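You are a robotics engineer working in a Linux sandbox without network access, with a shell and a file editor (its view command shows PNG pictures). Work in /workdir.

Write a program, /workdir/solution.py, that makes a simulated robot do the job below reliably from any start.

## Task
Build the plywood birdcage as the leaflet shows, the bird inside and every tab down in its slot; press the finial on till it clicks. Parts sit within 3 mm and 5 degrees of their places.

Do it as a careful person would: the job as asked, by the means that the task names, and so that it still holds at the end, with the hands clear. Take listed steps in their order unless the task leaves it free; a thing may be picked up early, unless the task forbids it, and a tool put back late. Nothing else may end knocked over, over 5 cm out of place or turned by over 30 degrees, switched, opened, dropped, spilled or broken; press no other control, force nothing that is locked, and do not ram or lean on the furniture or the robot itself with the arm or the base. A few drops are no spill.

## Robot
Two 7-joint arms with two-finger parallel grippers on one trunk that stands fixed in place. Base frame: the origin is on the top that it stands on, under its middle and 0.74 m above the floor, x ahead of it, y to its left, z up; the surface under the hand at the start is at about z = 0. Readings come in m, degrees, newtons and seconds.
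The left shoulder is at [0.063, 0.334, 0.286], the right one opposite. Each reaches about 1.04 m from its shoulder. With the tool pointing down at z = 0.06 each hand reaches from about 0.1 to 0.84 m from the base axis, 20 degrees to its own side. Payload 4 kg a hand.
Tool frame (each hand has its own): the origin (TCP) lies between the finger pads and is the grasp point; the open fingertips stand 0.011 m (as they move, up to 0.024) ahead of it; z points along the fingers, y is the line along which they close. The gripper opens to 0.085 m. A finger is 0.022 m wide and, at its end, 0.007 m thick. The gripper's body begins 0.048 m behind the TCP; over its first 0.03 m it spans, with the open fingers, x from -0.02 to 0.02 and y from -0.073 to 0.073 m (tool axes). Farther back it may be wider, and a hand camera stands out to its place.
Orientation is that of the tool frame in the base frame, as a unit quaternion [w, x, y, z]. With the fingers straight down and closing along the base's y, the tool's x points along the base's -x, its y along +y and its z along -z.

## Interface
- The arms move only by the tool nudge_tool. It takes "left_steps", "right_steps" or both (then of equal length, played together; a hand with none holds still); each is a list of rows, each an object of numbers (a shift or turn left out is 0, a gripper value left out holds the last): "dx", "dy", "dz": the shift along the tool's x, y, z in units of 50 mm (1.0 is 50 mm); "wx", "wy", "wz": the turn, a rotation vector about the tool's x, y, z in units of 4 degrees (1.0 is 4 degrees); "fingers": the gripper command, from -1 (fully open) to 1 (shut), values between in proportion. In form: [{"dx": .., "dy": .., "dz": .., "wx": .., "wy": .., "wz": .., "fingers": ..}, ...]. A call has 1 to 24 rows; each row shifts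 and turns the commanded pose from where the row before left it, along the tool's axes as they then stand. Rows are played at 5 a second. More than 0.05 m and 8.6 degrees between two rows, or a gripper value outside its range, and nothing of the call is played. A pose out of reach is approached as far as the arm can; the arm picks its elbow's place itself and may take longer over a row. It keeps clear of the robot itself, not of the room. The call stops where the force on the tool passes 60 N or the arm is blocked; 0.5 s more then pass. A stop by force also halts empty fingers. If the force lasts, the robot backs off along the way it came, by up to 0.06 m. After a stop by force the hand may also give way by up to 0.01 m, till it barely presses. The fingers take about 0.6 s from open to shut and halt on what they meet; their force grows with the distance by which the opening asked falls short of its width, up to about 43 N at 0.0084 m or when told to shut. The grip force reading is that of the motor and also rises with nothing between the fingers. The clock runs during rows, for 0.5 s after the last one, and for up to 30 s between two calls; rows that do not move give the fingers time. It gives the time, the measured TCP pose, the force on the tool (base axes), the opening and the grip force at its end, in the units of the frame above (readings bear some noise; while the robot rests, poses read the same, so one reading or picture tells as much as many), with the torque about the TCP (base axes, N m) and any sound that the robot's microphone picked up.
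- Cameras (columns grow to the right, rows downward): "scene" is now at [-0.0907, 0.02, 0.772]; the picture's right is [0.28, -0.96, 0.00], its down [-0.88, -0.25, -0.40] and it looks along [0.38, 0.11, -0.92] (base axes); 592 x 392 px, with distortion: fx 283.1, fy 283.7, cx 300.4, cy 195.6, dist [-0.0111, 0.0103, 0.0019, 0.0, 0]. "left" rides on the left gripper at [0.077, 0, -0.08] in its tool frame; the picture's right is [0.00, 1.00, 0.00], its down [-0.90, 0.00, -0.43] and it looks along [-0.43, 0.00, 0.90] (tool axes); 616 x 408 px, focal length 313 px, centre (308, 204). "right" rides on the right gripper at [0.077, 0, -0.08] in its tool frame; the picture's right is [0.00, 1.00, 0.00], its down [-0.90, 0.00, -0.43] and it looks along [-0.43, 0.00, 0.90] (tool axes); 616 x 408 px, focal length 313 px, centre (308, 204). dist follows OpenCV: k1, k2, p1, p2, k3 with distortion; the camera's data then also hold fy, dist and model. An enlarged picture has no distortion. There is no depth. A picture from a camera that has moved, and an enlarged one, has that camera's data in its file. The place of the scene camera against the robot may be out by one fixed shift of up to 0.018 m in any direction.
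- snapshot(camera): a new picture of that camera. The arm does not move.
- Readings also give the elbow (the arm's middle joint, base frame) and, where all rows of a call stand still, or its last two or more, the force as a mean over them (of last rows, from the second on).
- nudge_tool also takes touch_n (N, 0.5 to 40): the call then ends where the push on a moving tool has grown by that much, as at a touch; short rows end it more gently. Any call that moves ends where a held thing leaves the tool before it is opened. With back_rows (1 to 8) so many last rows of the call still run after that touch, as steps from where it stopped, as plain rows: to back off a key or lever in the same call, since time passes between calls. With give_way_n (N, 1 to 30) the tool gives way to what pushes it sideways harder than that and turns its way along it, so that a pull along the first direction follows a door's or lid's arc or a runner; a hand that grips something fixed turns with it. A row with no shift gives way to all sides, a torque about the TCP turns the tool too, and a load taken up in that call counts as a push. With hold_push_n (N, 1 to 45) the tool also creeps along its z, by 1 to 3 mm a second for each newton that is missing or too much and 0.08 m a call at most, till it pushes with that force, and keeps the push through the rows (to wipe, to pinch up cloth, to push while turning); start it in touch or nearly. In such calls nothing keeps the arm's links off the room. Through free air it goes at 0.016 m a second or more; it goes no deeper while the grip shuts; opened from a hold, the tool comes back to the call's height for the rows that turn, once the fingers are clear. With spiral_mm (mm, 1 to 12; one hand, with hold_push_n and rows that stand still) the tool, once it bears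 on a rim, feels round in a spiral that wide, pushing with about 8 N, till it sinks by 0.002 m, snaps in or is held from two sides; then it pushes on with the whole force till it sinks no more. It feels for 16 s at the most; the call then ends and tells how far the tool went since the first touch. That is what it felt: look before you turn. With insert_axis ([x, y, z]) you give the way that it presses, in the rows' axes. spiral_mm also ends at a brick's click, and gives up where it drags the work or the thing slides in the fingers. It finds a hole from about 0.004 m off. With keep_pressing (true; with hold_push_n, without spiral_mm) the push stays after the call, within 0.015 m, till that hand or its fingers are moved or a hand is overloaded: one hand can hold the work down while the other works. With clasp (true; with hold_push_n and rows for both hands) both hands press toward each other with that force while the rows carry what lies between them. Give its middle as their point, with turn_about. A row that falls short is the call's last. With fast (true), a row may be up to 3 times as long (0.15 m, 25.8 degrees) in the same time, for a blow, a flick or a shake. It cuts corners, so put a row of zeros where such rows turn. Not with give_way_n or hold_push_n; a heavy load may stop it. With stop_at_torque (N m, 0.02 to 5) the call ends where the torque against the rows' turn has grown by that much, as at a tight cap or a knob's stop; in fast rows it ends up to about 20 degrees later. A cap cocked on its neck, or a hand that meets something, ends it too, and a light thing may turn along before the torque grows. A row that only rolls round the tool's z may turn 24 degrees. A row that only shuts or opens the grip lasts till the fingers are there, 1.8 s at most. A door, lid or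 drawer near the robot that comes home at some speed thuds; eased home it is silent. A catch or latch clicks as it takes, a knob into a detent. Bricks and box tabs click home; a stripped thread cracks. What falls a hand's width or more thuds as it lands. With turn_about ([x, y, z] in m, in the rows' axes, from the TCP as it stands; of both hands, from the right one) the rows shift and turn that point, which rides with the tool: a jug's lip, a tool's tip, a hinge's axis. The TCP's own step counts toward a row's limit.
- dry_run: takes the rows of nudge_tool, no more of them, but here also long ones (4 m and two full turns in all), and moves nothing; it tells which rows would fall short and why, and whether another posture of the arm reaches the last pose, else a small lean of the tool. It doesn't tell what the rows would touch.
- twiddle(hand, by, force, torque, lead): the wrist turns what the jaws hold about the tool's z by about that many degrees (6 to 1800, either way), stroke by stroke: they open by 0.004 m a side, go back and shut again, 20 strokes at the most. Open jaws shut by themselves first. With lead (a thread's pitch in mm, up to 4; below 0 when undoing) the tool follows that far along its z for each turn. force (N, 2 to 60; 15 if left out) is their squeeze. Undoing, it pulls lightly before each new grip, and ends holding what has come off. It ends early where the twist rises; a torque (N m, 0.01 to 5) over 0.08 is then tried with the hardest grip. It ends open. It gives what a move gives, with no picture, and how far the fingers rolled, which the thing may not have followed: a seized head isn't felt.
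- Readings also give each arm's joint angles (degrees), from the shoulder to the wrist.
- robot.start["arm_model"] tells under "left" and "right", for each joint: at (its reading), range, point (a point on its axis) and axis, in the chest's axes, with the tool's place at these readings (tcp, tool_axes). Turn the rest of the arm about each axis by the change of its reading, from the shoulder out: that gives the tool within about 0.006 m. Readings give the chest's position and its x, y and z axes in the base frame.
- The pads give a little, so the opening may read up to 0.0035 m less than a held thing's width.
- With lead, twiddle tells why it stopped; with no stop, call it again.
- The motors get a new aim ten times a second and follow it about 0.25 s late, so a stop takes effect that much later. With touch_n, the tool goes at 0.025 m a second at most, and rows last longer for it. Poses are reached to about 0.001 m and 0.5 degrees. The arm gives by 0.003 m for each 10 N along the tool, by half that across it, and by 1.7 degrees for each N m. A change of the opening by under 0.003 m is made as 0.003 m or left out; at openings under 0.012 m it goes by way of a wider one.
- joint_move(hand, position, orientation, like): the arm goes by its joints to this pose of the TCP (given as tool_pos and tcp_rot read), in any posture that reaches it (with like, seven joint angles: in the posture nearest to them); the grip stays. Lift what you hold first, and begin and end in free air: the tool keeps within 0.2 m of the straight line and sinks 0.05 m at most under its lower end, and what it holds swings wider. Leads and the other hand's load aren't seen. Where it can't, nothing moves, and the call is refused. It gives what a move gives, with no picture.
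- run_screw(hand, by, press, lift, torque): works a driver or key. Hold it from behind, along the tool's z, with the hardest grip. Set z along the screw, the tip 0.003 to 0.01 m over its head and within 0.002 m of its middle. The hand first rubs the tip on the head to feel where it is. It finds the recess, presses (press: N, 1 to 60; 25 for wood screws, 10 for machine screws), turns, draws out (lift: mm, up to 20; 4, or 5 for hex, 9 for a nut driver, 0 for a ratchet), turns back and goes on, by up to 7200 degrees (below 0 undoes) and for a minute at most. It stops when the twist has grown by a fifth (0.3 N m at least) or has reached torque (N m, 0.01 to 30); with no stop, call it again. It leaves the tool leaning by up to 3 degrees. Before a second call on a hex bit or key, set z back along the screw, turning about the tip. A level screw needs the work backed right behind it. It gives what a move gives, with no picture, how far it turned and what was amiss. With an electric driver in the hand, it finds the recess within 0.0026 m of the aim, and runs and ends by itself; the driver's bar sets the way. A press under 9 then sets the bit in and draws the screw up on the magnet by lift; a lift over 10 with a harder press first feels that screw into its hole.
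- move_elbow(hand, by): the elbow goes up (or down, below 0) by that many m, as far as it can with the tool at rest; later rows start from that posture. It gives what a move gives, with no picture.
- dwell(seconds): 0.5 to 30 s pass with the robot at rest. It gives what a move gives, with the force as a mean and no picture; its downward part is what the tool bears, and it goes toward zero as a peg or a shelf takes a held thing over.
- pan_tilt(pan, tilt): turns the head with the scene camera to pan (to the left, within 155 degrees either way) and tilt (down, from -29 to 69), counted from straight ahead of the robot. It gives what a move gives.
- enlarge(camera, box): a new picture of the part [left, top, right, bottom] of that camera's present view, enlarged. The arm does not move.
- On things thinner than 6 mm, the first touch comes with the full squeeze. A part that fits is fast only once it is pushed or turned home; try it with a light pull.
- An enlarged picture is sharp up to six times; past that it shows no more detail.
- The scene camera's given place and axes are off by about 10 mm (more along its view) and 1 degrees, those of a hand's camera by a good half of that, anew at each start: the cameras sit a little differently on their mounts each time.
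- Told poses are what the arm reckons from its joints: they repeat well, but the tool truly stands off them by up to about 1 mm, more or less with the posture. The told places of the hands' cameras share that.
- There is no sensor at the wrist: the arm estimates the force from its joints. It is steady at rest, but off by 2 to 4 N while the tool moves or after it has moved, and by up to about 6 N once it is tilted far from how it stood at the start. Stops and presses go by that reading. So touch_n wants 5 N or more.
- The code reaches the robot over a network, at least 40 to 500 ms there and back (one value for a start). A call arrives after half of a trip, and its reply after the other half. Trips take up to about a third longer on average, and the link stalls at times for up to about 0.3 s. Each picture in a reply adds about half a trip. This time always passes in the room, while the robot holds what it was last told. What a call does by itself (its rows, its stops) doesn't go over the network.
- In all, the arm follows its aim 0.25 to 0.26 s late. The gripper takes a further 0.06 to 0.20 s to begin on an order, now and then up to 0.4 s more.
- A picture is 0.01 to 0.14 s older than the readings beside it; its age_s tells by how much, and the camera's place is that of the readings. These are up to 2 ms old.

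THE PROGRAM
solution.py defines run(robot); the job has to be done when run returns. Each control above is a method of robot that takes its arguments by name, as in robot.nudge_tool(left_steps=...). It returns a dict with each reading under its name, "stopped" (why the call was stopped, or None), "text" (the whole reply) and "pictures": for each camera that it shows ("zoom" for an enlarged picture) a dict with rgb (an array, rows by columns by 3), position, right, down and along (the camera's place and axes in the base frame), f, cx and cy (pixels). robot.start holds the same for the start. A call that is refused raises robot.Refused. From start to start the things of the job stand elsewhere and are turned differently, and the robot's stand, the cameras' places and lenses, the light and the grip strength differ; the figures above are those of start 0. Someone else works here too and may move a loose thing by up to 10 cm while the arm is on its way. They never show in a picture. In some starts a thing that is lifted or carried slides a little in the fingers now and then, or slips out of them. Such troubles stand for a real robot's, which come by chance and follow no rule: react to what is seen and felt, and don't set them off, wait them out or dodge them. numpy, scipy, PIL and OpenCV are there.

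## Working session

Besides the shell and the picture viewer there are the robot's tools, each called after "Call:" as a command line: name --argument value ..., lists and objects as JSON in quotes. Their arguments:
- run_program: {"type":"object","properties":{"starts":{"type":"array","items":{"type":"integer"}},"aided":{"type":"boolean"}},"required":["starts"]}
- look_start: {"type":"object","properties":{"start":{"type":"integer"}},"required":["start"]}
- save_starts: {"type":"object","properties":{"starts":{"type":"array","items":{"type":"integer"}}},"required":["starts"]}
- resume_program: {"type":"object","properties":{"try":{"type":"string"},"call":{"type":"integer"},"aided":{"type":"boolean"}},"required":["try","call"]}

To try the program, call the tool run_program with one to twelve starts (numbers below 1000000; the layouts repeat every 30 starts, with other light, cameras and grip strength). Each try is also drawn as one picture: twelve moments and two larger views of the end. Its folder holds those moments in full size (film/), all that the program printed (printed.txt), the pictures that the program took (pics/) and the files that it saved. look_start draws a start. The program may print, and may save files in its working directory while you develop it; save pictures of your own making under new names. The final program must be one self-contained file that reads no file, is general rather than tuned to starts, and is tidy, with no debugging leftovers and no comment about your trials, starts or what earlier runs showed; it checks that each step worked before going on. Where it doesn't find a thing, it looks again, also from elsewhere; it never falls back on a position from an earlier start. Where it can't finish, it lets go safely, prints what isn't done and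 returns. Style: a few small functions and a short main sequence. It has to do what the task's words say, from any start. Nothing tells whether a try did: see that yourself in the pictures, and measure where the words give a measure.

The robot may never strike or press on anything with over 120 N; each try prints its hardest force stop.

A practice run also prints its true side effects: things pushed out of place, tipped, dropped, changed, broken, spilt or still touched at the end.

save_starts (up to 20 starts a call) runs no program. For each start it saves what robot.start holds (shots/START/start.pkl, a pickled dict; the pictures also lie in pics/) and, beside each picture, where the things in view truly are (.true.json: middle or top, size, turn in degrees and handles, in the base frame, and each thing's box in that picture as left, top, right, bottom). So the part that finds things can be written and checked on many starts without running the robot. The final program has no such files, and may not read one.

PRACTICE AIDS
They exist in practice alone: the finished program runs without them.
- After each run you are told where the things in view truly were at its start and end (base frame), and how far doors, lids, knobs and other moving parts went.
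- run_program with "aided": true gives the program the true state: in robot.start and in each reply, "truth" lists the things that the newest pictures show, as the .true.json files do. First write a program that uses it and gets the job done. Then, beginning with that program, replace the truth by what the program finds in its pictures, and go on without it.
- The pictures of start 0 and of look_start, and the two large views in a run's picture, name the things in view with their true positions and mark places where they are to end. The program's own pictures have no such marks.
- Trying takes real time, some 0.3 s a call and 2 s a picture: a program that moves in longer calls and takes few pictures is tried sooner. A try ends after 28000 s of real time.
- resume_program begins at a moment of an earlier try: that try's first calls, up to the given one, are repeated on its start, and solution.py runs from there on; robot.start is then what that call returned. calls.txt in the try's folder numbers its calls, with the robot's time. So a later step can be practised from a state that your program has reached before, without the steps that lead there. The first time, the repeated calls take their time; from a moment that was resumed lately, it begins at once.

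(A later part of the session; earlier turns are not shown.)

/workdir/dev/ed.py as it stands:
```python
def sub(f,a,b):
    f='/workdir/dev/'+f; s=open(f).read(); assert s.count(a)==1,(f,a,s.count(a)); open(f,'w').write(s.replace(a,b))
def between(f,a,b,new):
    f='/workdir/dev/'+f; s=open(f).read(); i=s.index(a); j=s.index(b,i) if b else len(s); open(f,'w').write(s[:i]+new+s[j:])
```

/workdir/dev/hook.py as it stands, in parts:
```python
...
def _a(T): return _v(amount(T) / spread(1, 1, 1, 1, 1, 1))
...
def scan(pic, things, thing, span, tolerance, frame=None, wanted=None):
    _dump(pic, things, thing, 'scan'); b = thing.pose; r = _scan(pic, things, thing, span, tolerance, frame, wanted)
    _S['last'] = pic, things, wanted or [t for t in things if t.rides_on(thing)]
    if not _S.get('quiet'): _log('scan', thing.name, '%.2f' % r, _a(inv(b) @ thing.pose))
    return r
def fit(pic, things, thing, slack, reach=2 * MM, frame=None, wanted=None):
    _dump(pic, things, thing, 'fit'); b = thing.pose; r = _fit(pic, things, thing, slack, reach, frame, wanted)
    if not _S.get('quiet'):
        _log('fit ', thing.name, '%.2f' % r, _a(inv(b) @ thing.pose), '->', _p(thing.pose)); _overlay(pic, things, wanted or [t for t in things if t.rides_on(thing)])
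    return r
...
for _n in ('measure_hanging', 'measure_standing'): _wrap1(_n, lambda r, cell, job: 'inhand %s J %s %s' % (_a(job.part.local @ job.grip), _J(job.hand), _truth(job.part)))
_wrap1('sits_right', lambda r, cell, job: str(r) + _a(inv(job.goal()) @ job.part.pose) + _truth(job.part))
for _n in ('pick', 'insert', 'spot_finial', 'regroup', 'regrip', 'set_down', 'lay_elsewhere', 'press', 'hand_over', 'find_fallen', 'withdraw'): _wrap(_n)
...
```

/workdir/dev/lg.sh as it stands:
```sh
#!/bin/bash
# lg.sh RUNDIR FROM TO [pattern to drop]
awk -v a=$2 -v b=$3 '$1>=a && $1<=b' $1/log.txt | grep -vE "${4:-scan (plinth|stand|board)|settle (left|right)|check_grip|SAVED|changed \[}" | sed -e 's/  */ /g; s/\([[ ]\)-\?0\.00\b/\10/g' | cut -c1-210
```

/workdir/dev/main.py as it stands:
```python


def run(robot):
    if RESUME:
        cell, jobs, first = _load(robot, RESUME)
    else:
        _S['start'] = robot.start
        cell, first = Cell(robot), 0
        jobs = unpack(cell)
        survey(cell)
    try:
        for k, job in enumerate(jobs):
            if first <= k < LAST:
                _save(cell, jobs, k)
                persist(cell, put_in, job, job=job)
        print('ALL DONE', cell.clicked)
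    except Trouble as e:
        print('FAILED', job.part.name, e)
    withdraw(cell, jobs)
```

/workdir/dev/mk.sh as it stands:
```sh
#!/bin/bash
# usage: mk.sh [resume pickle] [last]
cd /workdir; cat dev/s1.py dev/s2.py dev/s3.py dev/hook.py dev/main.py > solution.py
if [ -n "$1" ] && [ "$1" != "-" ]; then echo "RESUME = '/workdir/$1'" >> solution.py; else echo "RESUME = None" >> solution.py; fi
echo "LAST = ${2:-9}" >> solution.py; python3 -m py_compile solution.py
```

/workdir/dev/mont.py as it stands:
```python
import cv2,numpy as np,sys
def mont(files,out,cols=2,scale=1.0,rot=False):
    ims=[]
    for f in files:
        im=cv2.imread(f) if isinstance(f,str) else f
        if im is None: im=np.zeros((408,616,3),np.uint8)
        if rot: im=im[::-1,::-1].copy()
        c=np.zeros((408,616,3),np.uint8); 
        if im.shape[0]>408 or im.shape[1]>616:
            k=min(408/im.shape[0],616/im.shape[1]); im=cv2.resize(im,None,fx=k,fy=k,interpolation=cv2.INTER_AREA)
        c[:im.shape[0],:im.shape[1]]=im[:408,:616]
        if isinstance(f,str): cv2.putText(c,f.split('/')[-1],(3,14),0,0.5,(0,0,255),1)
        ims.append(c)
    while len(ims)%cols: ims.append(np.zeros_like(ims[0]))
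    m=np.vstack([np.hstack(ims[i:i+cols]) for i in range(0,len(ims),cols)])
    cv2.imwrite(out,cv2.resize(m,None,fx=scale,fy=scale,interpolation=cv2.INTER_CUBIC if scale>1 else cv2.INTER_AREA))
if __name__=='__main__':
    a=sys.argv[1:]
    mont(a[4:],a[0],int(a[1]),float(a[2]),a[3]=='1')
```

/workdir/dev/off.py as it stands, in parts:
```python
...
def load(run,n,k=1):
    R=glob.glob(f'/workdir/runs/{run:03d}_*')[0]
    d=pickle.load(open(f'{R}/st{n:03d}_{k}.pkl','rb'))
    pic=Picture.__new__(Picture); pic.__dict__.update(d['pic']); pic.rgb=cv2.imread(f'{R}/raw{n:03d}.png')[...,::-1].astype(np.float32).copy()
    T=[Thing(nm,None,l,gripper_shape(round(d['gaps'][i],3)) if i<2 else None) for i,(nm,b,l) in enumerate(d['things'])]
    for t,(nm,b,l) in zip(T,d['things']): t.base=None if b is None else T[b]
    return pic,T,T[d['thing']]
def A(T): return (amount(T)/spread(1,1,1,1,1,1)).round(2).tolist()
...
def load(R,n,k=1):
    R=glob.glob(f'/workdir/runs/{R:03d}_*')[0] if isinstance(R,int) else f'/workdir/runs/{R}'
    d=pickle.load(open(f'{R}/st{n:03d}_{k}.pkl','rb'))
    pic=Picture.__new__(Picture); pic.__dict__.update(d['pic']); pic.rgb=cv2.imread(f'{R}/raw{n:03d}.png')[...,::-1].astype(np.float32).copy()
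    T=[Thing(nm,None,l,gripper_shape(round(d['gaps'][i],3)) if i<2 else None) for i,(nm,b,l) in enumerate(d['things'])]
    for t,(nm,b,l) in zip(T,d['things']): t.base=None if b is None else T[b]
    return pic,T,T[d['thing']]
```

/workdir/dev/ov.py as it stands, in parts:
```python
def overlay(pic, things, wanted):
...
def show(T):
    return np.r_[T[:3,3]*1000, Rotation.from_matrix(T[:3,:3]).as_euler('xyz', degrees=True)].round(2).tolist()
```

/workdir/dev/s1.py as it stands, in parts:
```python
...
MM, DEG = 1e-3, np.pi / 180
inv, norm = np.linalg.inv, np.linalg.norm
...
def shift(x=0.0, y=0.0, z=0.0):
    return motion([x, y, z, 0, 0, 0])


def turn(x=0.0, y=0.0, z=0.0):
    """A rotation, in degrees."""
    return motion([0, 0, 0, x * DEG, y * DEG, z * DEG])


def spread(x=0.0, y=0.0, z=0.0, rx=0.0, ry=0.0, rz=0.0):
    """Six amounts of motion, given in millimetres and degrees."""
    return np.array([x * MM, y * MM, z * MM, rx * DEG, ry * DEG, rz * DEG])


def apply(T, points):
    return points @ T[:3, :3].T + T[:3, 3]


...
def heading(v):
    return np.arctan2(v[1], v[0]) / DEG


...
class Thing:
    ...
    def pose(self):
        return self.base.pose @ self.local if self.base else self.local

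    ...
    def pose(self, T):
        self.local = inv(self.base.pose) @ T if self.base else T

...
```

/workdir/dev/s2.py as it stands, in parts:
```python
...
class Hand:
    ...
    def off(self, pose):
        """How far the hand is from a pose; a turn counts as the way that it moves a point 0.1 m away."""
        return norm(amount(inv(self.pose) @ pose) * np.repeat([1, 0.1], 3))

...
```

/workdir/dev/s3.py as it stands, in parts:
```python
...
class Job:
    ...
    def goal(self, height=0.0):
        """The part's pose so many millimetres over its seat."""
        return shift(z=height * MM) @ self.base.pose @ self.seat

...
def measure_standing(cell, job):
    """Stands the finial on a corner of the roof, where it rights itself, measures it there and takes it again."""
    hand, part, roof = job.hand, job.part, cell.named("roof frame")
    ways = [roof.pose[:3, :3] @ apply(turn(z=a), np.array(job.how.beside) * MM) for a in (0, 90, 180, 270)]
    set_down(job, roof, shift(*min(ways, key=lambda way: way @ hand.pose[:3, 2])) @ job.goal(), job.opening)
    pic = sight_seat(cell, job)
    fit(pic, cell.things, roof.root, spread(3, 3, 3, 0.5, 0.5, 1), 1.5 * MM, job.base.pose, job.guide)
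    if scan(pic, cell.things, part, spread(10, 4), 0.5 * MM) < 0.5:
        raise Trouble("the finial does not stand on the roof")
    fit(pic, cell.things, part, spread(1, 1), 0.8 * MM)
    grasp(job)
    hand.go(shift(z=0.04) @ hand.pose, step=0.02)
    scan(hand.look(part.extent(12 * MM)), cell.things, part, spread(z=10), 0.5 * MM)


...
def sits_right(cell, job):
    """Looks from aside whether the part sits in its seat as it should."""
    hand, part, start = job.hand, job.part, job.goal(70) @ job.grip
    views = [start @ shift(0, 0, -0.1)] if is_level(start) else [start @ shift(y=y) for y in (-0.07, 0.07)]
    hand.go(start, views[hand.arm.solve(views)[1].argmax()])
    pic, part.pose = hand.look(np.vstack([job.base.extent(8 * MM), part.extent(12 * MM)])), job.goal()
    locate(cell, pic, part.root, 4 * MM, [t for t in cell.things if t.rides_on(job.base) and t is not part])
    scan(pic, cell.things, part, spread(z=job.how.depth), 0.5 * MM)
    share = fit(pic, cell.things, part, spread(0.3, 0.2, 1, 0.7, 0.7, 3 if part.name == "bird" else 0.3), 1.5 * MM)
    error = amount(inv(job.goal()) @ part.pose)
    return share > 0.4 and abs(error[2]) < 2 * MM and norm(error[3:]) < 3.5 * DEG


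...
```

Call:
resume_program --try "029_start3" --call 275 --aided true

```text
start 3: the program ran to its end; ended at 727 s after 75 calls; force stops 0; side effects: none; picture: runs/031_start3/film.png
truly, at the start (base frame, m): cage plinth middle [0.268, 0.013, 0.009], turned 155.0 degrees; cage door middle [0.159, 0.269, 0.06], turned -109.0 degrees; cage side middle [0.215, 0.25, 0.06], turned -109.0 degrees; cage side middle [0.272, 0.231, 0.06], turned -109.0 degrees; cage side middle [0.329, 0.211, 0.06], turned -109.0 degrees; yellow bird middle [0.237, -0.172, 0.04], turned -86.0 degrees; roof frame middle [0.149, -0.204, 0.025], turned -86.0 degrees; slotted arch middle [0.294, -0.194, 0.035], turned -86.0 degrees; spiked arch middle [0.354, -0.19, 0.04], turned -86.0 degrees; yellow finial middle [0.461, -0.059, 0.008], turned -44.0 degrees; birdcage leaflet middle [0.595, -0.029, 0.133], turned -90.0 degrees; parts board middle [0.231, -0.198, 0.011], turned -86.0 degrees; dark arm middle [0.338, -0.368, 0.008], turned 0.0 degrees; slotted stand middle [0.244, 0.24, 0.009], turned -109.0 degrees; masking tape middle [0.623, -0.328, 0.013], turned -90.0 degrees; pale arm middle [0.338, -0.433, 0.008], turned 0.0 degrees
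truly, at the end (base frame, m): cage plinth middle [0.268, 0.013, 0.009], turned 155.0 degrees; cage door middle [0.23, 0.03, 0.06], turned 65.0 degrees; cage side middle [0.251, -0.026, 0.06], turned -25.0 degrees; cage side middle [0.286, 0.051, 0.06], turned 155.0 degrees; cage side middle [0.307, -0.005, 0.06], turned -115.0 degrees; yellow bird middle [0.269, 0.014, 0.044], turned -115.0 degrees; roof frame middle [0.268, 0.013, 0.111], turned -115.0 degrees; slotted arch middle [0.268, 0.013, 0.135], turned -115.0 degrees; spiked arch middle [0.268, 0.013, 0.14], turned -25.0 degrees; yellow finial middle [0.268, 0.013, 0.176], turned 45.0 degrees; ribbon reel middle [0.218, 0.6, 0.008], turned -75.0 degrees; cross foot middle [0.318, -0.498, 0.01], turned 0.0 degrees; button tin middle [0.333, 0.6, 0.008], turned -110.0 degrees; winder foot middle [0.318, -0.673, 0.01], turned -90.0 degrees; pale arm middle [0.338, -0.433, 0.008], turned 0.0 degrees; dark arm middle [0.338, -0.368, 0.008], turned 0.0 degrees
truly, parts that move: pink mailer right inner wall turns from 90 (shut) to 0 (open) degrees: 0 at the start, 0 to 0 on the way, 0 at the end; pink mailer right wall top turns from 90 (shut) to 0 (open) degrees: -0 at the start, -0 to -0 on the way, -0 at the end
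ALL DONE True
```

```bash
cd /workdir; dev/lg.sh runs/031_start3 288 999; python3 dev/mont.py /tmp/m.png 2 1.1 0 $(ls runs/031_start3/ov*.jpg | tail -6)
```

```text
289 592 best finial [0.96 0.75 0.63 0.51] moved 3.4 [461.25 -45.10 9.96 180.00 84.00 86.88]
289 592 best finial [0.69] moved 0.5 [461.13 -44.62 9.96 -180.00 84.00 85.76]
292 596 best finial [0.67] moved 1.8 [462.84 -45.30 9.98 -179.99 83.92 84.51]
293 598 grasp finial
296 603 = gap 0.0171 inhand [-0.37 0 -0.61 0 0.23 0] J [30, 64, -48, 65, 50, 82, 18] TRUE finial-est [-0.51 -0.43 0.39] yaw -45.0 tilt 102 calls 3
296 603 insert finial
304 630 best plinth [0.72 0.70] moved 2.6 [269.85 12.91 -0.62 0.02 -0.02 -115.41]
305 634 set_down finial roof frame 0.032
310 648 best plinth [0.52] moved 1.2 [269.99 13.89 -1.27 0.08 0 -115.33]
310 648 fit plinth 0.72 [0.14 1.94 -0.04 0.89 0.01 0.26] -> [271.69 12.94 -1.31 0.97 0.01 -115.07]
310 648 scan finial 0.85 [-3.00 1.50 0 0 0 0]
310 648 fit finial 0.63 [0.20 -0.15 0 0 0 0] -> [254.24 65.12 114.16 0.69 0.07 -114.59]
310 648 grasp finial
314 654 = gap 0.0176 inhand [0 0 -0.72 0 0.07 0] J [-23, 59, -24, 127, 127, -63, -8] TRUE finial-est [-1.42 -1.59 -0.30] yaw 46.0 tilt 0 calls 4
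316 656 scan finial 0.77 [0 0 0 0 0 0]
316 656 measure_standing inhand [0 0 -0.72 0 0.07 0] J [-24, 52, -25, 128, 126, -67, -13] TRUE finial-est [-1.14 -1.68 0.08] yaw 46.0 tilt 0 calls 11
318 659 settle (0, 0)[0.38 0.28 0.30 0.33 0.18 0.21] calls 1
319 661 lower 7 [0.31 0.06 8.27 0.48 -0.31 0.04] [-2.0, 3.1, 1.1] TRUE finial-est [-1.88 -1.71 0.54] yaw 46.0 tilt 1 calls 1
320 662 lower 12 [0.17 -0.39 7.97 0.29 0 -0.08] [-1.8, 2.4, -1.1] TRUE finial-est [-1.54 -1.93 0.84] yaw 45.0 tilt 7 calls 1
321 664 set_down finial roof frame 0.032
326 680 best plinth [0.53] moved 2.9 [269.11 14.33 -1.33 0.08 0 -115.42]
326 680 fit plinth 0.72 [0.23 1.91 -0.02 0.87 -0.04 0.20] -> [270.73 13.30 -1.34 0.94 -0.04 -115.23]
326 680 scan finial 0.83 [-3.00 1.00 0 0 0 0]
326 680 fit finial 0.67 [-0.35 0.20 0 0 0 0] -> [253.60 66.16 114.11 0.67 0.02 -114.74]
326 680 grasp finial
330 687 = gap 0.0176 inhand [1.21 0 -0.33 0 0.04 0] J [-23, 59, -24, 127, 127, -64, -9] TRUE finial-est [-1.26 -0.94 -0.11] yaw 45.0 tilt 0 calls 4
332 688 scan finial 0.81 [0 0 0 0 0 0]
332 688 measure_standing inhand [1.21 0 -0.33 0 0.04 0] J [-24, 52, -25, 128, 127, -67, -13] TRUE finial-est [-1.46 -1.24 -0.11] yaw 45.0 tilt 0 calls 11
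335 692 settle (0, 0)[-0.09 -0.03 -0.26 0.09 0.03 0.09] calls 2
336 694 lower 7 [0.27 -0.05 8.35 -0.03 0 -0.02] [-1.1, 3.4, -0.5] TRUE finial-est [-2.06 -1.14 0.49] yaw 45.0 tilt 1 calls 1
337 696 lower 12 [0.26 0.21 0.88 0.10 -0.09 -0.03] [-0.3, 2.8, 1.0] TRUE finial-est [-1.35 -1.04 -0.04] yaw 45.0 tilt 1 calls 1
339 699 press finial
342 705 ! nudge_tool heard: snap [[-3.0, 4.9, -0.8]] []
346 709 best plinth [0.88] moved 3.8 [270.47 16.88 0.01 0 0 -115.53]
346 709 scan finial 0.79 [0 0 -0.50 0 0 0]
346 709 fit finial 0.49 [-0.17 -0.12 0.71 0.57 0.46 0] -> [271.53 15.79 163.83 0.30 0.53 -115.05]
346 709 sits_right True[-0.17 -0.12 0.21 0.57 0.46 0]TRUE finial-est [-3.41 -2.70 -1.73] yaw 45.0 tilt 0 calls 2
346 709 withdraw
```

View /tmp/m.png

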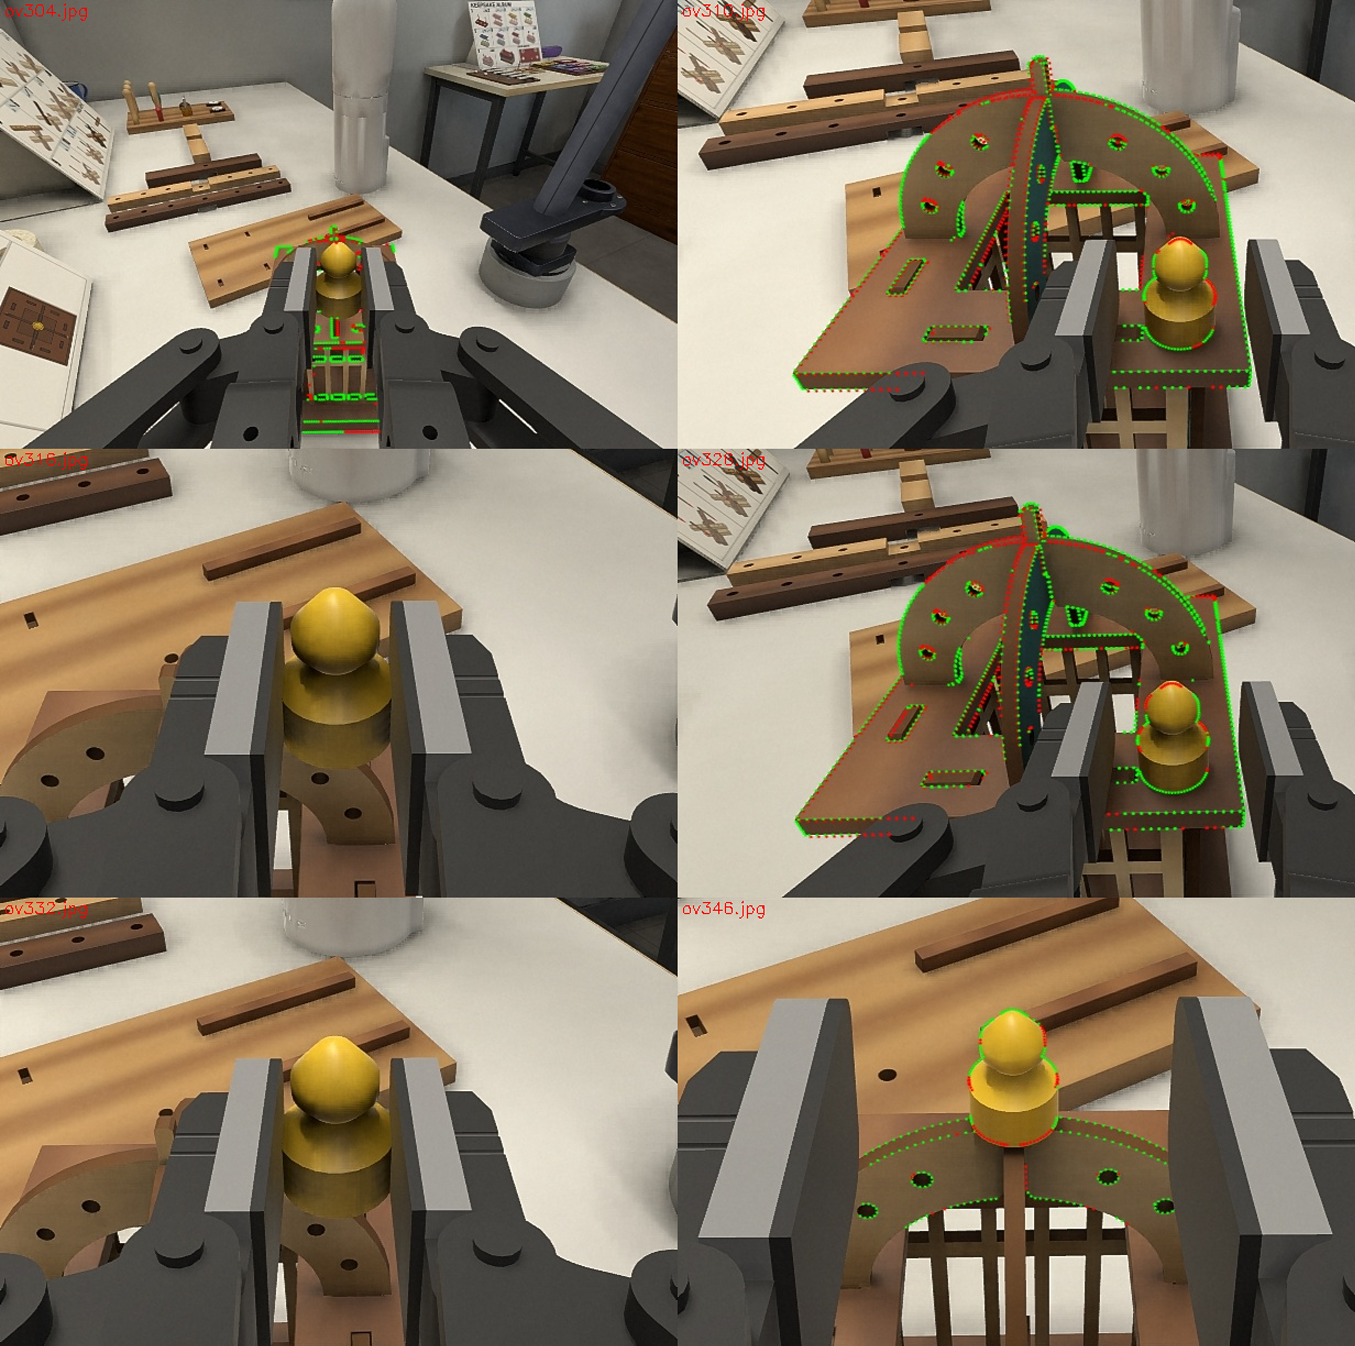

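```bash
cd /workdir; cat > /tmp/y.py <<'EOF'
exec(open('/workdir/dev/off.py').read())
ims=[]
for n in (310,326):
  for mode in (0,1):
    pic,T,t=load(31,n,3); N={x.name:x for x in T}; G=[N['roof frame'],N['slotted arch'],N['spiked arch']]
    if n==310 and mode==0: print([A(g.local) for g in G])
    if mode:
        for g in G[1:]: g.local=shift(z=.006)@turn(z=90*round(heading(g.local[:,0])/90))
    for i in range(2): s=fit(pic,T,N['plinth'],spread(3,3,3,.5,.5,1),1.5*MM,G[2].pose@shift(z=.048),G)
    tip=lambda: apply(G[2].pose,np.array([0,0,.057]))*1000
    print(n,mode,round(s,2),show(G[0].pose),tip().round(2))
    if mode:
        for g in G:
            b=g.pose
            if g is G[0]: s=fit(pic,T,N['plinth'],spread(3,3,3,.5,.5,1),1*MM,G[0].pose,G[:1])
            else: s=fit(pic,T,g,spread(.5,.3,0,1,0,0),1*MM)
            print('  ',g.name,round(s,2),A(inv(b)@g.pose),tip().round(2))
    ims.append(cv2.resize(overlay(pic,T,G)[30:380,90:550],None,fx=1.7,fy=1.7,interpolation=cv2.INTER_CUBIC))
cv2.imwrite('/tmp/m.png',np.vstack([np.hstack(ims[:2]),np.hstack(ims[2:])]))
EOF
time python3 /tmp/y.py
```

```text
[[0.58, 1.25, 109.07, -0.68, 0.05, 0.4], [-0.22, 0.24, 6.37, 0.37, -0.05, -0.07], [0.05, -0.02, 6.53, 0.33, -0.31, 90.08]]
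310 0 0.72 [270.91, 12.64, 107.77, 0.3, 0.05, -114.67] [270.17  12.85 171.3 ]
310 1 0.79 [270.92, 13.01, 108.18, 0.14, 0.09, -114.73] [270.75  12.99 171.18]
   roof frame 0.82 [0.14, -0.02, -0.07, 0.06, -0.05, -0.01] [270.63  12.95 171.11]
   slotted arch 0.73 [-0.12, 0.09, 0.0, 0.03, -0.0, 0.0] [270.63  12.95 171.11]
   spiked arch 0.79 [0.05, 0.3, 0.0, 0.4, 0.0, 0.0] [270.64  12.85 171.11]
326 0 0.72 [270.03, 13.07, 107.73, 0.28, 0.01, -114.82] [269.34  13.31 171.26]
326 1 0.78 [270.04, 13.45, 108.14, 0.13, 0.07, -114.87] [269.88  13.44 171.14]
   roof frame 0.8 [0.18, -0.01, -0.06, 0.08, -0.12, 0.0] [269.78  13.44 171.08]
   slotted arch 0.74 [-0.35, 0.11, 0.0, 0.07, -0.0, 0.0] [269.78  13.44 171.08]
   spiked arch 0.78 [0.01, 0.28, 0.0, 0.35, 0.0, 0.0] [269.76  13.37 171.08]
real	0m3.531s
user	0m3.303s
sys	0m0.206s
```

View /tmp/m.png

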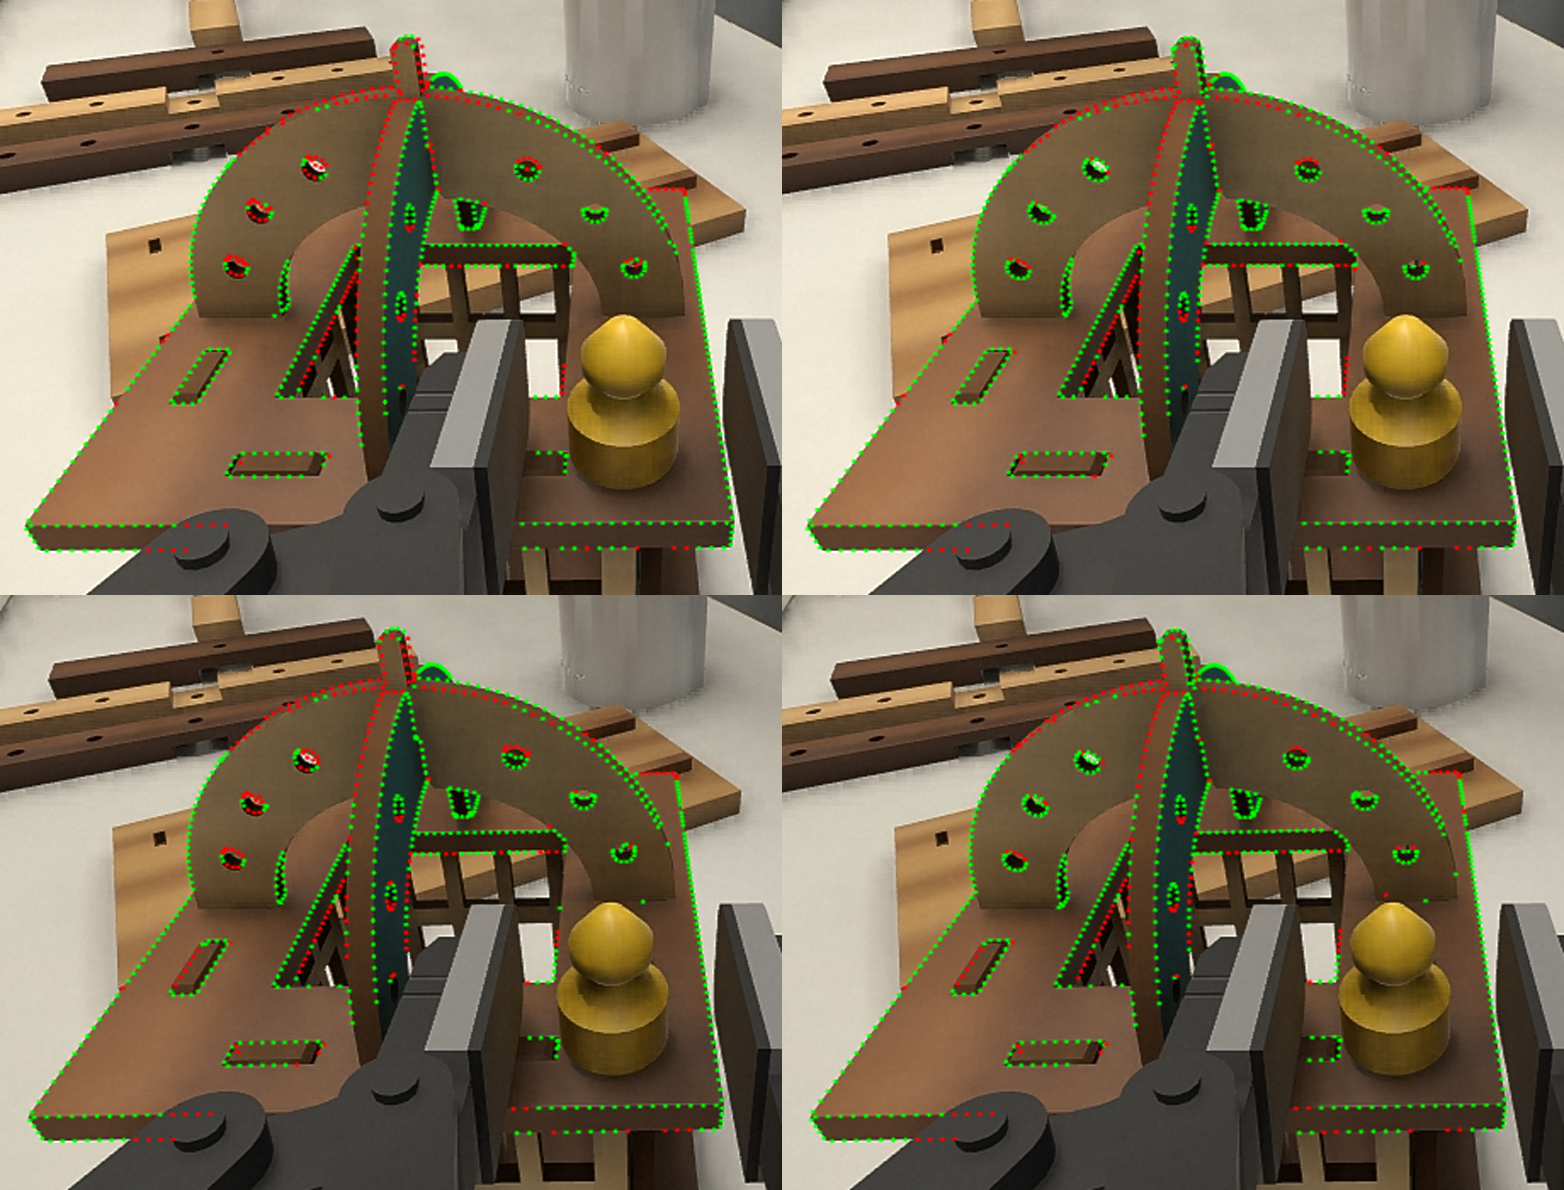

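```bash
cd /workdir; cat > /tmp/e1.py <<'EOF'
exec(open('/workdir/dev/ed.py').read())
sub('s3.py','''    return share > 0.4 and abs(error[2]) < 2 * MM and norm(error[3:]) < 3.5 * DEG
''','''    seated = share > 0.35 and abs(error[2]) < 2 * MM and norm(error[3:]) < 3.5 * DEG
    if seated:
        part.pose = job.goal()
    return seated
''')
sub('s3.py','''    if scan(pic, cell.things, part, spread(10, 4), 0.5 * MM) < 0.5:''','''    fit(pic, cell.things, job.base, spread(0.2, 0.1), 1 * MM)
    if scan(pic, cell.things, part, spread(10, 4), 0.5 * MM) < 0.5:''')
sub('hook.py',"str(r) + _a(inv(job.goal()) @ job.part.pose) + _truth","str(r) + _truth")
EOF
python3 /tmp/e1.py; dev/mk.sh - 9
```

```text
(no output)
```

Call:
run_program --starts '[6,8,13,24,16,9]' --aided true

```text
start 6: the program ran to its end; ended at 986 s after 538 calls; force stops 0; side effects: none; picture: runs/032_start6/film.png
truly, at the start (base frame, m): cage plinth middle [0.32, 0.083, 0.009], turned -18.0 degrees; cage door middle [0.164, 0.282, 0.06], turned -95.0 degrees; cage side middle [0.224, 0.277, 0.06], turned -95.0 degrees; cage side middle [0.283, 0.272, 0.06], turned -95.0 degrees; cage side middle [0.343, 0.267, 0.06], turned -95.0 degrees; yellow bird middle [0.391, -0.135, 0.04], turned -94.0 degrees; roof frame middle [0.299, -0.155, 0.025], turned -94.0 degrees; slotted arch middle [0.444, -0.165, 0.035], turned -94.0 degrees; spiked arch middle [0.504, -0.169, 0.04], turned -94.0 degrees; yellow finial middle [0.435, 0.122, 0.008], turned 76.0 degrees; birdcage leaflet middle [0.619, 0.168, 0.133], turned -97.0 degrees; slotted stand middle [0.254, 0.275, 0.009], turned -95.0 degrees; parts board middle [0.381, -0.161, 0.011], turned -94.0 degrees; dark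 arm middle [0.388, -0.318, 0.008], turned 0.0 degrees; pale arm middle [0.388, -0.383, 0.008], turned 0.0 degrees; tape dispenser middle [0.678, 0.58, 0.036], turned -76.0 degrees
truly, at the end (base frame, m): cage plinth middle [0.32, 0.083, 0.009], turned -17.0 degrees; cage door middle [0.28, 0.096, 0.06], turned -107.0 degrees; cage side middle [0.307, 0.043, 0.06], turned -17.0 degrees; cage side middle [0.333, 0.123, 0.06], turned 163.0 degrees; cage side middle [0.36, 0.071, 0.06], turned -108.0 degrees; yellow bird middle [0.32, 0.084, 0.044], turned -107.0 degrees; roof frame middle [0.32, 0.084, 0.111], turned -107.0 degrees; slotted arch middle [0.32, 0.084, 0.135], turned -108.0 degrees; spiked arch middle [0.32, 0.084, 0.14], turned -17.0 degrees; yellow finial middle [0.344, -0.026, 0.014], turned -93.0 degrees; ribbon reel middle [0.268, 0.65, 0.008], turned -75.0 degrees; winder foot middle [0.368, -0.623, 0.01], turned -90.0 degrees; button tin middle [0.383, 0.65, 0.008], turned -110.0 degrees; cross foot middle [0.368, -0.448, 0.01], turned 0.0 degrees; pale arm middle [0.388, -0.383, 0.008], turned 0.0 degrees; dark arm middle [0.388, -0.318, 0.008], turned 0.0 degrees
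truly, parts that move: pink mailer right inner wall turns from 90 (shut) to 0 (open) degrees: 0 at the start, 0 to 0 on the way, 0 at the end; pink mailer right wall top turns from 90 (shut) to 0 (open) degrees: -0 at the start, -0 to -0 on the way, -0 at the end; pink mailer right outer wall turns from 90 (shut) to 0 (open) degrees: -0 at the start, -0 to -0 on the way, -0 at the end; pink mailer right front ear turns from 90 (shut) to 0 (open) degrees: -0 at the start, -0 to -0 on the way, -0 at the end
Setback: a part slipped out of the right hand.
Setback: the finial was not found.
Setback: the finial was not found.
Setback: the right hand was stopped (stopped in row 4 (right hand): the arm was blocked (hand on something outside); the commanded pose is now the measured one).
Setback: the finial is not where it was.
Setback: the finial was not found.
Setback: the finial was not found.
Setback: the finial was not found.
FAILED finial too many setbacks

start 8: the program ran to its end; ended at 912 s after 466 calls; force stops 0; side effects: none; picture: runs/032_start8/film.png
truly, at the start (base frame, m): cage plinth middle [0.308, 0.079, 0.009], turned 82.0 degrees; cage door middle [0.147, 0.239, 0.06], turned -93.0 degrees; cage side middle [0.207, 0.236, 0.06], turned -93.0 degrees; cage side middle [0.267, 0.233, 0.06], turned -93.0 degrees; cage side middle [0.327, 0.23, 0.06], turned -93.0 degrees; yellow bird middle [0.239, -0.107, 0.04], turned -66.0 degrees; roof frame middle [0.167, -0.167, 0.025], turned -66.0 degrees; slotted arch middle [0.3, -0.109, 0.035], turned -66.0 degrees; spiked arch middle [0.355, -0.085, 0.04], turned -66.0 degrees; yellow finial middle [0.527, -0.227, 0.008], turned 61.0 degrees; birdcage leaflet middle [0.521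, 0.022, 0.133], turned -89.0 degrees; slotted stand middle [0.237, 0.235, 0.009], turned -93.0 degrees; parts board middle [0.243, -0.134, 0.011], turned -66.0 degrees
truly, at the end (base frame, m): cage plinth middle [0.308, 0.08, 0.009], turned 82.0 degrees; cage door middle [0.266, 0.086, 0.06], turned -98.0 degrees; cage side middle [0.301, 0.039, 0.06], turned -9.0 degrees; cage side middle [0.314, 0.122, 0.06], turned 172.0 degrees; cage side middle [0.349, 0.074, 0.06], turned -98.0 degrees; yellow bird middle [0.308, 0.081, 0.044], turned -98.0 degrees; roof frame middle [0.308, 0.08, 0.111], turned 82.0 degrees; slotted arch middle [0.308, 0.08, 0.135], turned 81.0 degrees; spiked arch middle [0.307, 0.08, 0.14], turned 172.0 degrees; yellow finial middle [0.32, -0.099, 0.028], turned -48.0 degrees; ribbon reel middle [0.218, 0.6, 0.008], turned -75.0 degrees; button tin middle [0.333, 0.6, 0.008], turned -110.0 degrees; cross foot middle [0.318, -0.498, 0.01], turned 0.0 degrees; winder foot middle [0.318, -0.673, 0.01], turned -90.0 degrees; pale arm middle [0.338, -0.433, 0.008], turned 0.0 degrees; pink mailer right inner wall middle [0.244, 0.726, 0.002], turned to 0.0 degrees (shut 90.0, open 0.0)
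truly, parts that move: pink mailer right inner wall turns from 90 (shut) to 0 (open) degrees: 0 at the start, 0 to 0 on the way, 0 at the end; pink mailer right wall top turns from 90 (shut) to 0 (open) degrees: -0 at the start, -0 to -0 on the way, -0 at the end; pink mailer right outer wall turns from 90 (shut) to 0 (open) degrees: -0 at the start, -0 to -0 on the way, -0 at the end
Setback: the right hand was stopped (stopped in row 6 (right hand): the force on the tool changed by as much as was asked; the commanded pose now lies on the row's line, as far along as the tool got).
Setback: the finial is not where it was.
Setback: the finial is not where it was.
Setback: the finial is not where it was.
Setback: the finial is not where it was.
Setback: the finial is not where it was.
Setback: the finial is not where it was.
Setback: the finial is not where it was.
FAILED finial too many setbacks

start 13: the program ran to its end; ended at 411 s after 200 calls; force stops 0; side effects: none; picture: runs/032_start13/film.png
truly, at the start (base frame, m): cage plinth middle [0.299, 0.201, 0.009], turned 100.0 degrees; cage door middle [0.193, 0.354, 0.06], turned -89.0 degrees; cage side middle [0.253, 0.355, 0.06], turned -89.0 degrees; cage side middle [0.313, 0.356, 0.06], turned -89.0 degrees; cage side middle [0.373, 0.358, 0.06], turned -89.0 degrees; yellow bird middle [0.335, 0.026, 0.04], turned -86.0 degrees; roof frame middle [0.247, -0.006, 0.025], turned -86.0 degrees; slotted arch middle [0.391, 0.004, 0.035], turned -86.0 degrees; spiked arch middle [0.451, 0.008, 0.04], turned -86.0 degrees; yellow finial middle [0.36, -0.187, 0.008], turned 38.0 degrees; parts board middle [0.329, 0.0, 0.011], turned -86.0 degrees; birdcage leaflet middle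 [0.591, 0.134, 0.133], turned -90.0 degrees; button tin middle [0.333, 0.7, 0.008], turned -110.0 degrees; slotted stand middle [0.283, 0.356, 0.009], turned -89.0 degrees; tape dispenser middle [0.628, 0.63, 0.036], turned -76.0 degrees; dark arm middle [0.338, -0.268, 0.008], turned 0.0 degrees
truly, at the end (base frame, m): cage plinth middle [0.299, 0.201, 0.009], turned 100.0 degrees; cage door middle [0.193, 0.354, 0.06], turned -89.0 degrees; cage side middle [0.253, 0.355, 0.06], turned -89.0 degrees; cage side middle [0.313, 0.356, 0.06], turned -89.0 degrees; cage side middle [0.373, 0.358, 0.06], turned -89.0 degrees; yellow bird middle [0.246, 0.274, 0.006], turned 75.0 degrees; roof frame middle [0.246, -0.006, 0.025], turned -86.0 degrees; slotted arch middle [0.391, 0.005, 0.035], turned -86.0 degrees; spiked arch middle [0.451, 0.009, 0.04], turned -86.0 degrees; yellow finial middle [0.36, -0.187, 0.008], turned 38.0 degrees; winder foot middle [0.318, -0.573, 0.01], turned -90.0 degrees; button tin middle [0.333, 0.7, 0.008], turned -110.0 degrees; cross foot middle [0.318, -0.398, 0.01], turned 0.0 degrees; red peg middle [0.383, -0.753, 0.031], turned -90.0 degrees; tall peg middle [0.443, -0.753, 0.057], turned -90.0 degrees; slotted stand middle [0.283, 0.356, 0.009], turned -89.0 degrees
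truly, parts that move: pink mailer right inner wall turns from 90 (shut) to 0 (open) degrees: 0 at the start, 0 to 0 on the way, 0 at the end; pink mailer right wall top turns from 90 (shut) to 0 (open) degrees: -0 at the start, -0 to -0 on the way, -0 at the end
Setback: a part slipped out of the right hand.
Setback: the bird is not in its place.
Setback: the bird is not in its place.
Setback: the bird is not in its place.
Setback: the bird is not in its place.
Setback: the bird is not in its place.
Setback: the bird is not in its place.
Setback: the bird is not in its place.
FAILED bird too many setbacks

start 24: the program ran to its end; ended at 1119 s after 660 calls; force stops 0; side effects: none; picture: runs/032_start24/film.png
truly, at the start (base frame, m): cage plinth middle [0.356, 0.004, 0.009], turned 22.0 degrees; cage door middle [0.228, 0.182, 0.06], turned -94.0 degrees; cage side middle [0.288, 0.178, 0.06], turned -94.0 degrees; cage side middle [0.348, 0.174, 0.06], turned -94.0 degrees; cage side middle [0.408, 0.17, 0.06], turned -94.0 degrees; yellow bird middle [0.348, -0.163, 0.04], turned -84.0 degrees; roof frame middle [0.262, -0.199, 0.025], turned -84.0 degrees; slotted arch middle [0.406, -0.183, 0.035], turned -84.0 degrees; spiked arch middle [0.465, -0.176, 0.04], turned -84.0 degrees; yellow finial middle [0.357, -0.109, 0.008], turned -117.0 degrees; birdcage leaflet middle [0.596, 0.143, 0.133], turned -91.0 degrees; parts board middle [0.344, -0.19, 0.011], turned -84.0 degrees; slotted stand middle [0.318, 0.176, 0.009], turned -94.0 degrees; dark arm middle [0.388, -0.368, 0.008], turned 0.0 degrees; pale arm middle [0.388, -0.433, 0.008], turned 0.0 degrees; masking tape middle [0.673, -0.328, 0.013], turned -90.0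 degrees
truly, at the end (base frame, m): cage plinth middle [0.356, 0.003, 0.009], turned 22.0 degrees; cage door middle [0.317, -0.013, 0.06], turned -68.0 degrees; cage side middle [0.372, -0.036, 0.06], turned -158.0 degrees; cage side middle [0.34, 0.042, 0.06], turned -158.0 degrees; cage side middle [0.395, 0.019, 0.06], turned 112.0 degrees; yellow bird middle [0.356, 0.004, 0.044], turned -68.0 degrees; roof frame middle [0.356, 0.002, 0.111], turned -68.0 degrees; slotted arch middle [0.361, 0.004, 0.135], turned -68.0 degrees; spiked arch middle [0.427, -0.205, 0.016], turned -96.0 degrees; yellow finial middle [0.357, -0.109, 0.008], turned -117.0 degrees; ribbon reel middle [0.268, 0.6, 0.008], turned -75.0 degrees; cross foot middle [0.368, -0.498, 0.01], turned 0.0 degrees; button tin middle [0.383, 0.6, 0.008], turned -110.0 degrees; winder foot middle [0.368, -0.673, 0.01], turned -90.0 degrees; pink mailer right inner wall middle [0.294, 0.726, 0.002], turned to 0.0 degrees (shut 90.0, open 0.0); pale arm middle [0.388, -0.433, 0.008], turned 0.0 degrees
truly, parts that move: pink mailer right inner wall turns from 90 (shut) to 0 (open) degrees: 0 at the start, 0 to 0 on the way, 0 at the end
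Setback: a part slipped out of the right hand.
Setback: the spiked arch does not go in.
Setback: the spiked arch does not go in.
Setback: the spiked arch does not go in.
Setback: a part slipped out of the right hand.
Setback: the spiked arch is not in its place.
Setback: the spiked arch is not in its place.
Setback: the spiked arch is not in its place.
Setback: the spiked arch is not in its place.
FAILED spiked arch too many setbacks

start 16: the program ran to its end; ended at 892 s after 424 calls; force stops 0; side effects: none; picture: runs/032_start16/film.png
truly, at the start (base frame, m): cage plinth middle [0.351, 0.02, 0.009], turned 79.0 degrees; cage door middle [0.321, 0.204, 0.06], turned -68.0 degrees; cage side middle [0.376, 0.227, 0.06], turned -68.0 degrees; cage side middle [0.432, 0.25, 0.06], turned -68.0 degrees; cage side middle [0.487, 0.273, 0.06], turned -68.0 degrees; yellow bird middle [0.331, -0.147, 0.04], turned -76.0 degrees; roof frame middle [0.25, -0.194, 0.025], turned -76.0 degrees; slotted arch middle [0.391, -0.158, 0.035], turned -76.0 degrees; spiked arch middle [0.449, -0.143, 0.04], turned -76.0 degrees; yellow finial middle [0.462, -0.012, 0.008], turned 96.0 degrees; dark arm middle [0.388, -0.318, 0.008], turned 0.0 degrees; masking tape middle [0.673, -0.278, 0.013], turned -90.0 degrees; parts board middle [0.33, -0.174, 0.011], turned -76.0 degrees; pale arm middle [0.388, -0.383, 0.008], turned 0.0 degrees; slotted stand middle [0.404, 0.239, 0.009], turned -68.0 degrees; birdcage leaflet middle [0.644, 0.11, 0.133], turned -90.0 degrees
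truly, at the end (base frame, m): cage plinth middle [0.351, 0.02, 0.009], turned 80.0 degrees; cage door middle [0.31, 0.027, 0.06], turned -100.0 degrees; cage side middle [0.345, -0.021, 0.06], turned -10.0 degrees; cage side middle [0.359, 0.062, 0.06], turned 170.0 degrees; cage side middle [0.393, 0.013, 0.06], turned 80.0 degrees; yellow bird middle [0.352, 0.021, 0.044], turned -100.0 degrees; roof frame middle [0.352, 0.021, 0.111], turned -100.0 degrees; slotted arch middle [0.352, 0.02, 0.135], turned -100.0 degrees; spiked arch middle [0.352, 0.021, 0.14], turned -10.0 degrees; yellow finial middle [0.385, -0.114, 0.021], turned 108.0 degrees; ribbon reel middle [0.268, 0.65, 0.008], turned -75.0 degrees; winder foot middle [0.368, -0.623, 0.01], turned -90.0 degrees; button tin middle [0.383, 0.65, 0.008], turned -110.0 degrees; cross foot middle [0.368, -0.448, 0.01], turned 0.0 degrees; pink mailer right inner wall middle [0.294, 0.776, 0.002], turned to 0.0 degrees (shut 90.0, open 0.0); pale arm middle [0.388, -0.383, 0.008], turned 0.0 degrees
truly, parts that move: pink mailer right inner wall turns from 90 (shut) to 0 (open) degrees: 0 at the start, 0 to 0 on the way, 0 at the end
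Setback: the side has slid far in the fingers.
Setback: a part slipped out of the left hand.
Setback: a part slipped out of the left hand.
Setback: no hand can take the finial and put it in.
Setback: no hand can take the finial and put it in.
Setback: no hand can take the finial and put it in.
Setback: no hand can take the finial and put it in.
Setback: no hand can take the finial and put it in.
Setback: no hand can take the finial and put it in.
Setback: no hand can take the finial and put it in.
FAILED finial too many setbacks

start 9: the program ran to its end; ended at 775 s after 421 calls; force stops 0; side effects: none; picture: runs/032_start9/film.png
truly, at the start (base frame, m): cage plinth middle [0.237, 0.022, 0.009], turned 40.0 degrees; cage door middle [0.196, 0.278, 0.06], turned -115.0 degrees; cage side middle [0.251, 0.253, 0.06], turned -115.0 degrees; cage side middle [0.305, 0.227, 0.06], turned -115.0 degrees; cage side middle [0.359, 0.202, 0.06], turned -115.0 degrees; yellow bird middle [0.254, -0.156, 0.04], turned -84.0 degrees; roof frame middle [0.167, -0.192, 0.025], turned -84.0 degrees; slotted arch middle [0.311, -0.175, 0.035], turned -84.0 degrees; spiked arch middle [0.371, -0.169, 0.04], turned -84.0 degrees; yellow finial middle [0.443, -0.287, 0.008], turned -158.0 degrees; birdcage leaflet middle [0.541, -0.02, 0.133], turned -95.0 degrees; parts board middle [0.249, -0.182, 0.011], turned -84.0 degrees; slotted stand middle [0.278, 0.24, 0.009], turned -115.0 degrees; dark arm middle [0.338, -0.368, 0.008], turned 0.0 degrees; masking tape middle [0.623, -0.328, 0.013], turned -90.0 degrees; tape dispenser middle [0.628, 0.53, 0.036], turned -76.0 degrees
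truly, at the end (base frame, m): cage plinth middle [0.237, 0.021, 0.009], turned 40.0 degrees; cage door middle [0.205, -0.006, 0.06], turned -50.0 degrees; cage side middle [0.264, -0.011, 0.06], turned -140.0 degrees; cage side middle [0.21, 0.054, 0.06], turned -140.0 degrees; cage side middle [0.27, 0.048, 0.06], turned 130.0 degrees; yellow bird middle [0.236, 0.022, 0.044], turned -51.0 degrees; roof frame middle [0.237, 0.022, 0.111], turned -50.0 degrees; slotted arch middle [0.237, 0.022, 0.135], turned -50.0 degrees; spiked arch middle [0.237, 0.022, 0.14], turned 40.0 degrees; yellow finial middle [0.237, 0.022, 0.176], turned -79.0 degrees; ribbon reel middle [0.218, 0.6, 0.008], turned -75.0 degrees; button tin middle [0.333, 0.6, 0.008], turned -110.0 degrees; cross foot middle [0.318, -0.498, 0.01], turned 0.0 degrees; winder foot middle [0.318, -0.673, 0.01], turned -90.0 degrees; pale arm middle [0.338, -0.433, 0.008], turned 0.0 degrees; pink mailer right inner wall middle [0.244, 0.726, 0.002], turned to 0.0 degrees (shut 90.0, open 0.0)
truly, parts that move: pink mailer right outer wall turns from 90 (shut) to 0 (open) degrees: -0 at the start, -0 to -0 on the way, -0 at the end; pink mailer right front ear turns from 90 (shut) to 0 (open) degrees: -0 at the start, -0 to -0 on the way, -0 at the end; pink mailer right inner wall turns from 90 (shut) to 0 (open) degrees: 0 at the start, 0 to 0 on the way, 0 at the end
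Setback: a part slipped out of the left hand.
ALL DONE True
```

```bash
cd /workdir; for s in 6 8 13 24 16 9; do echo "== $s"; grep -E "TROUBLE|left the tool|heard|leant" runs/032_start$s/log.txt | sed -e 's/  */ /g' | cut -c1-230 | awk '{k=$0; sub(/^[0-9]+ [0-9]+/,"",k); if(k!=p)print; p=k}' | head -9; done
```

```text
== 6
274 494 ! nudge_tool heard: thud | stopped in row 6 (right hand): the held thing left the tool; the commanded pose is now the measured one [[1.9, 0.7, -2.8]] []
274 494 TROUBLE a part slipped out of the right hand
381 701 TROUBLE the right hand was stopped (stopped in row 4 (right hand): the arm was blocked (hand on something outside); the commanded pose is now the measured one)
408 749 TROUBLE the finial is not where it was
== 8
272 522 TROUBLE the right hand was stopped (stopped in row 6 (right hand): the force on the tool changed by as much as was asked; the commanded pose now lies on the row's line, as far along as the tool got)
292 558 TROUBLE the finial is not where it was
== 13
 72 159 ! nudge_tool heard: thud | stopped in row 5 (right hand): the held thing left the tool; the commanded pose is now the measured one [[-0.2, 1.3, 0.1]] []
 72 159 TROUBLE a part slipped out of the right hand
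 89 191 TROUBLE the bird is not in its place
106 223 TROUBLE the bird is not in its place
== 24
133 244 ! nudge_tool stopped in row 1 (right hand): the held thing left the tool; the commanded pose is now the measured one [[0.0, 2.5, 1.1]] []
133 244 TROUBLE a part slipped out of the right hand
367 629 TROUBLE the spiked arch does not go in
609 1026 ! nudge_tool heard: thud | stopped in row 21 (right hand): the held thing left the tool; the commanded pose is now the measured one [[0.3, 0.7, 1.9]] []
609 1026 TROUBLE a part slipped out of the right hand
622 1046 TROUBLE the spiked arch is not in its place
== 16
115 248 TROUBLE the side has slid far in the fingers
224 463 ! nudge_tool stopped in row 6 (left hand): the held thing left the tool; the commanded pose is now the measured one [[2.2, 0.1, -0.1]] []
224 463 TROUBLE a part slipped out of the left hand
336 675 ! nudge_tool heard: thud | stopped in row 7 (left hand): the held thing left the tool; the commanded pose is now the measured one [[0.4, -1.6, 2.0]] []
336 675 TROUBLE a part slipped out of the left hand
== 9
214 406 ! nudge_tool stopped in row 4 (left hand): the held thing left the tool; the commanded pose is now the measured one [[-0.2, 1.2, 0.2]] []
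214 406 TROUBLE a part slipped out of the left hand
412 752 ! nudge_tool heard: snap [[2.4, 2.7, 14.4]] []
```

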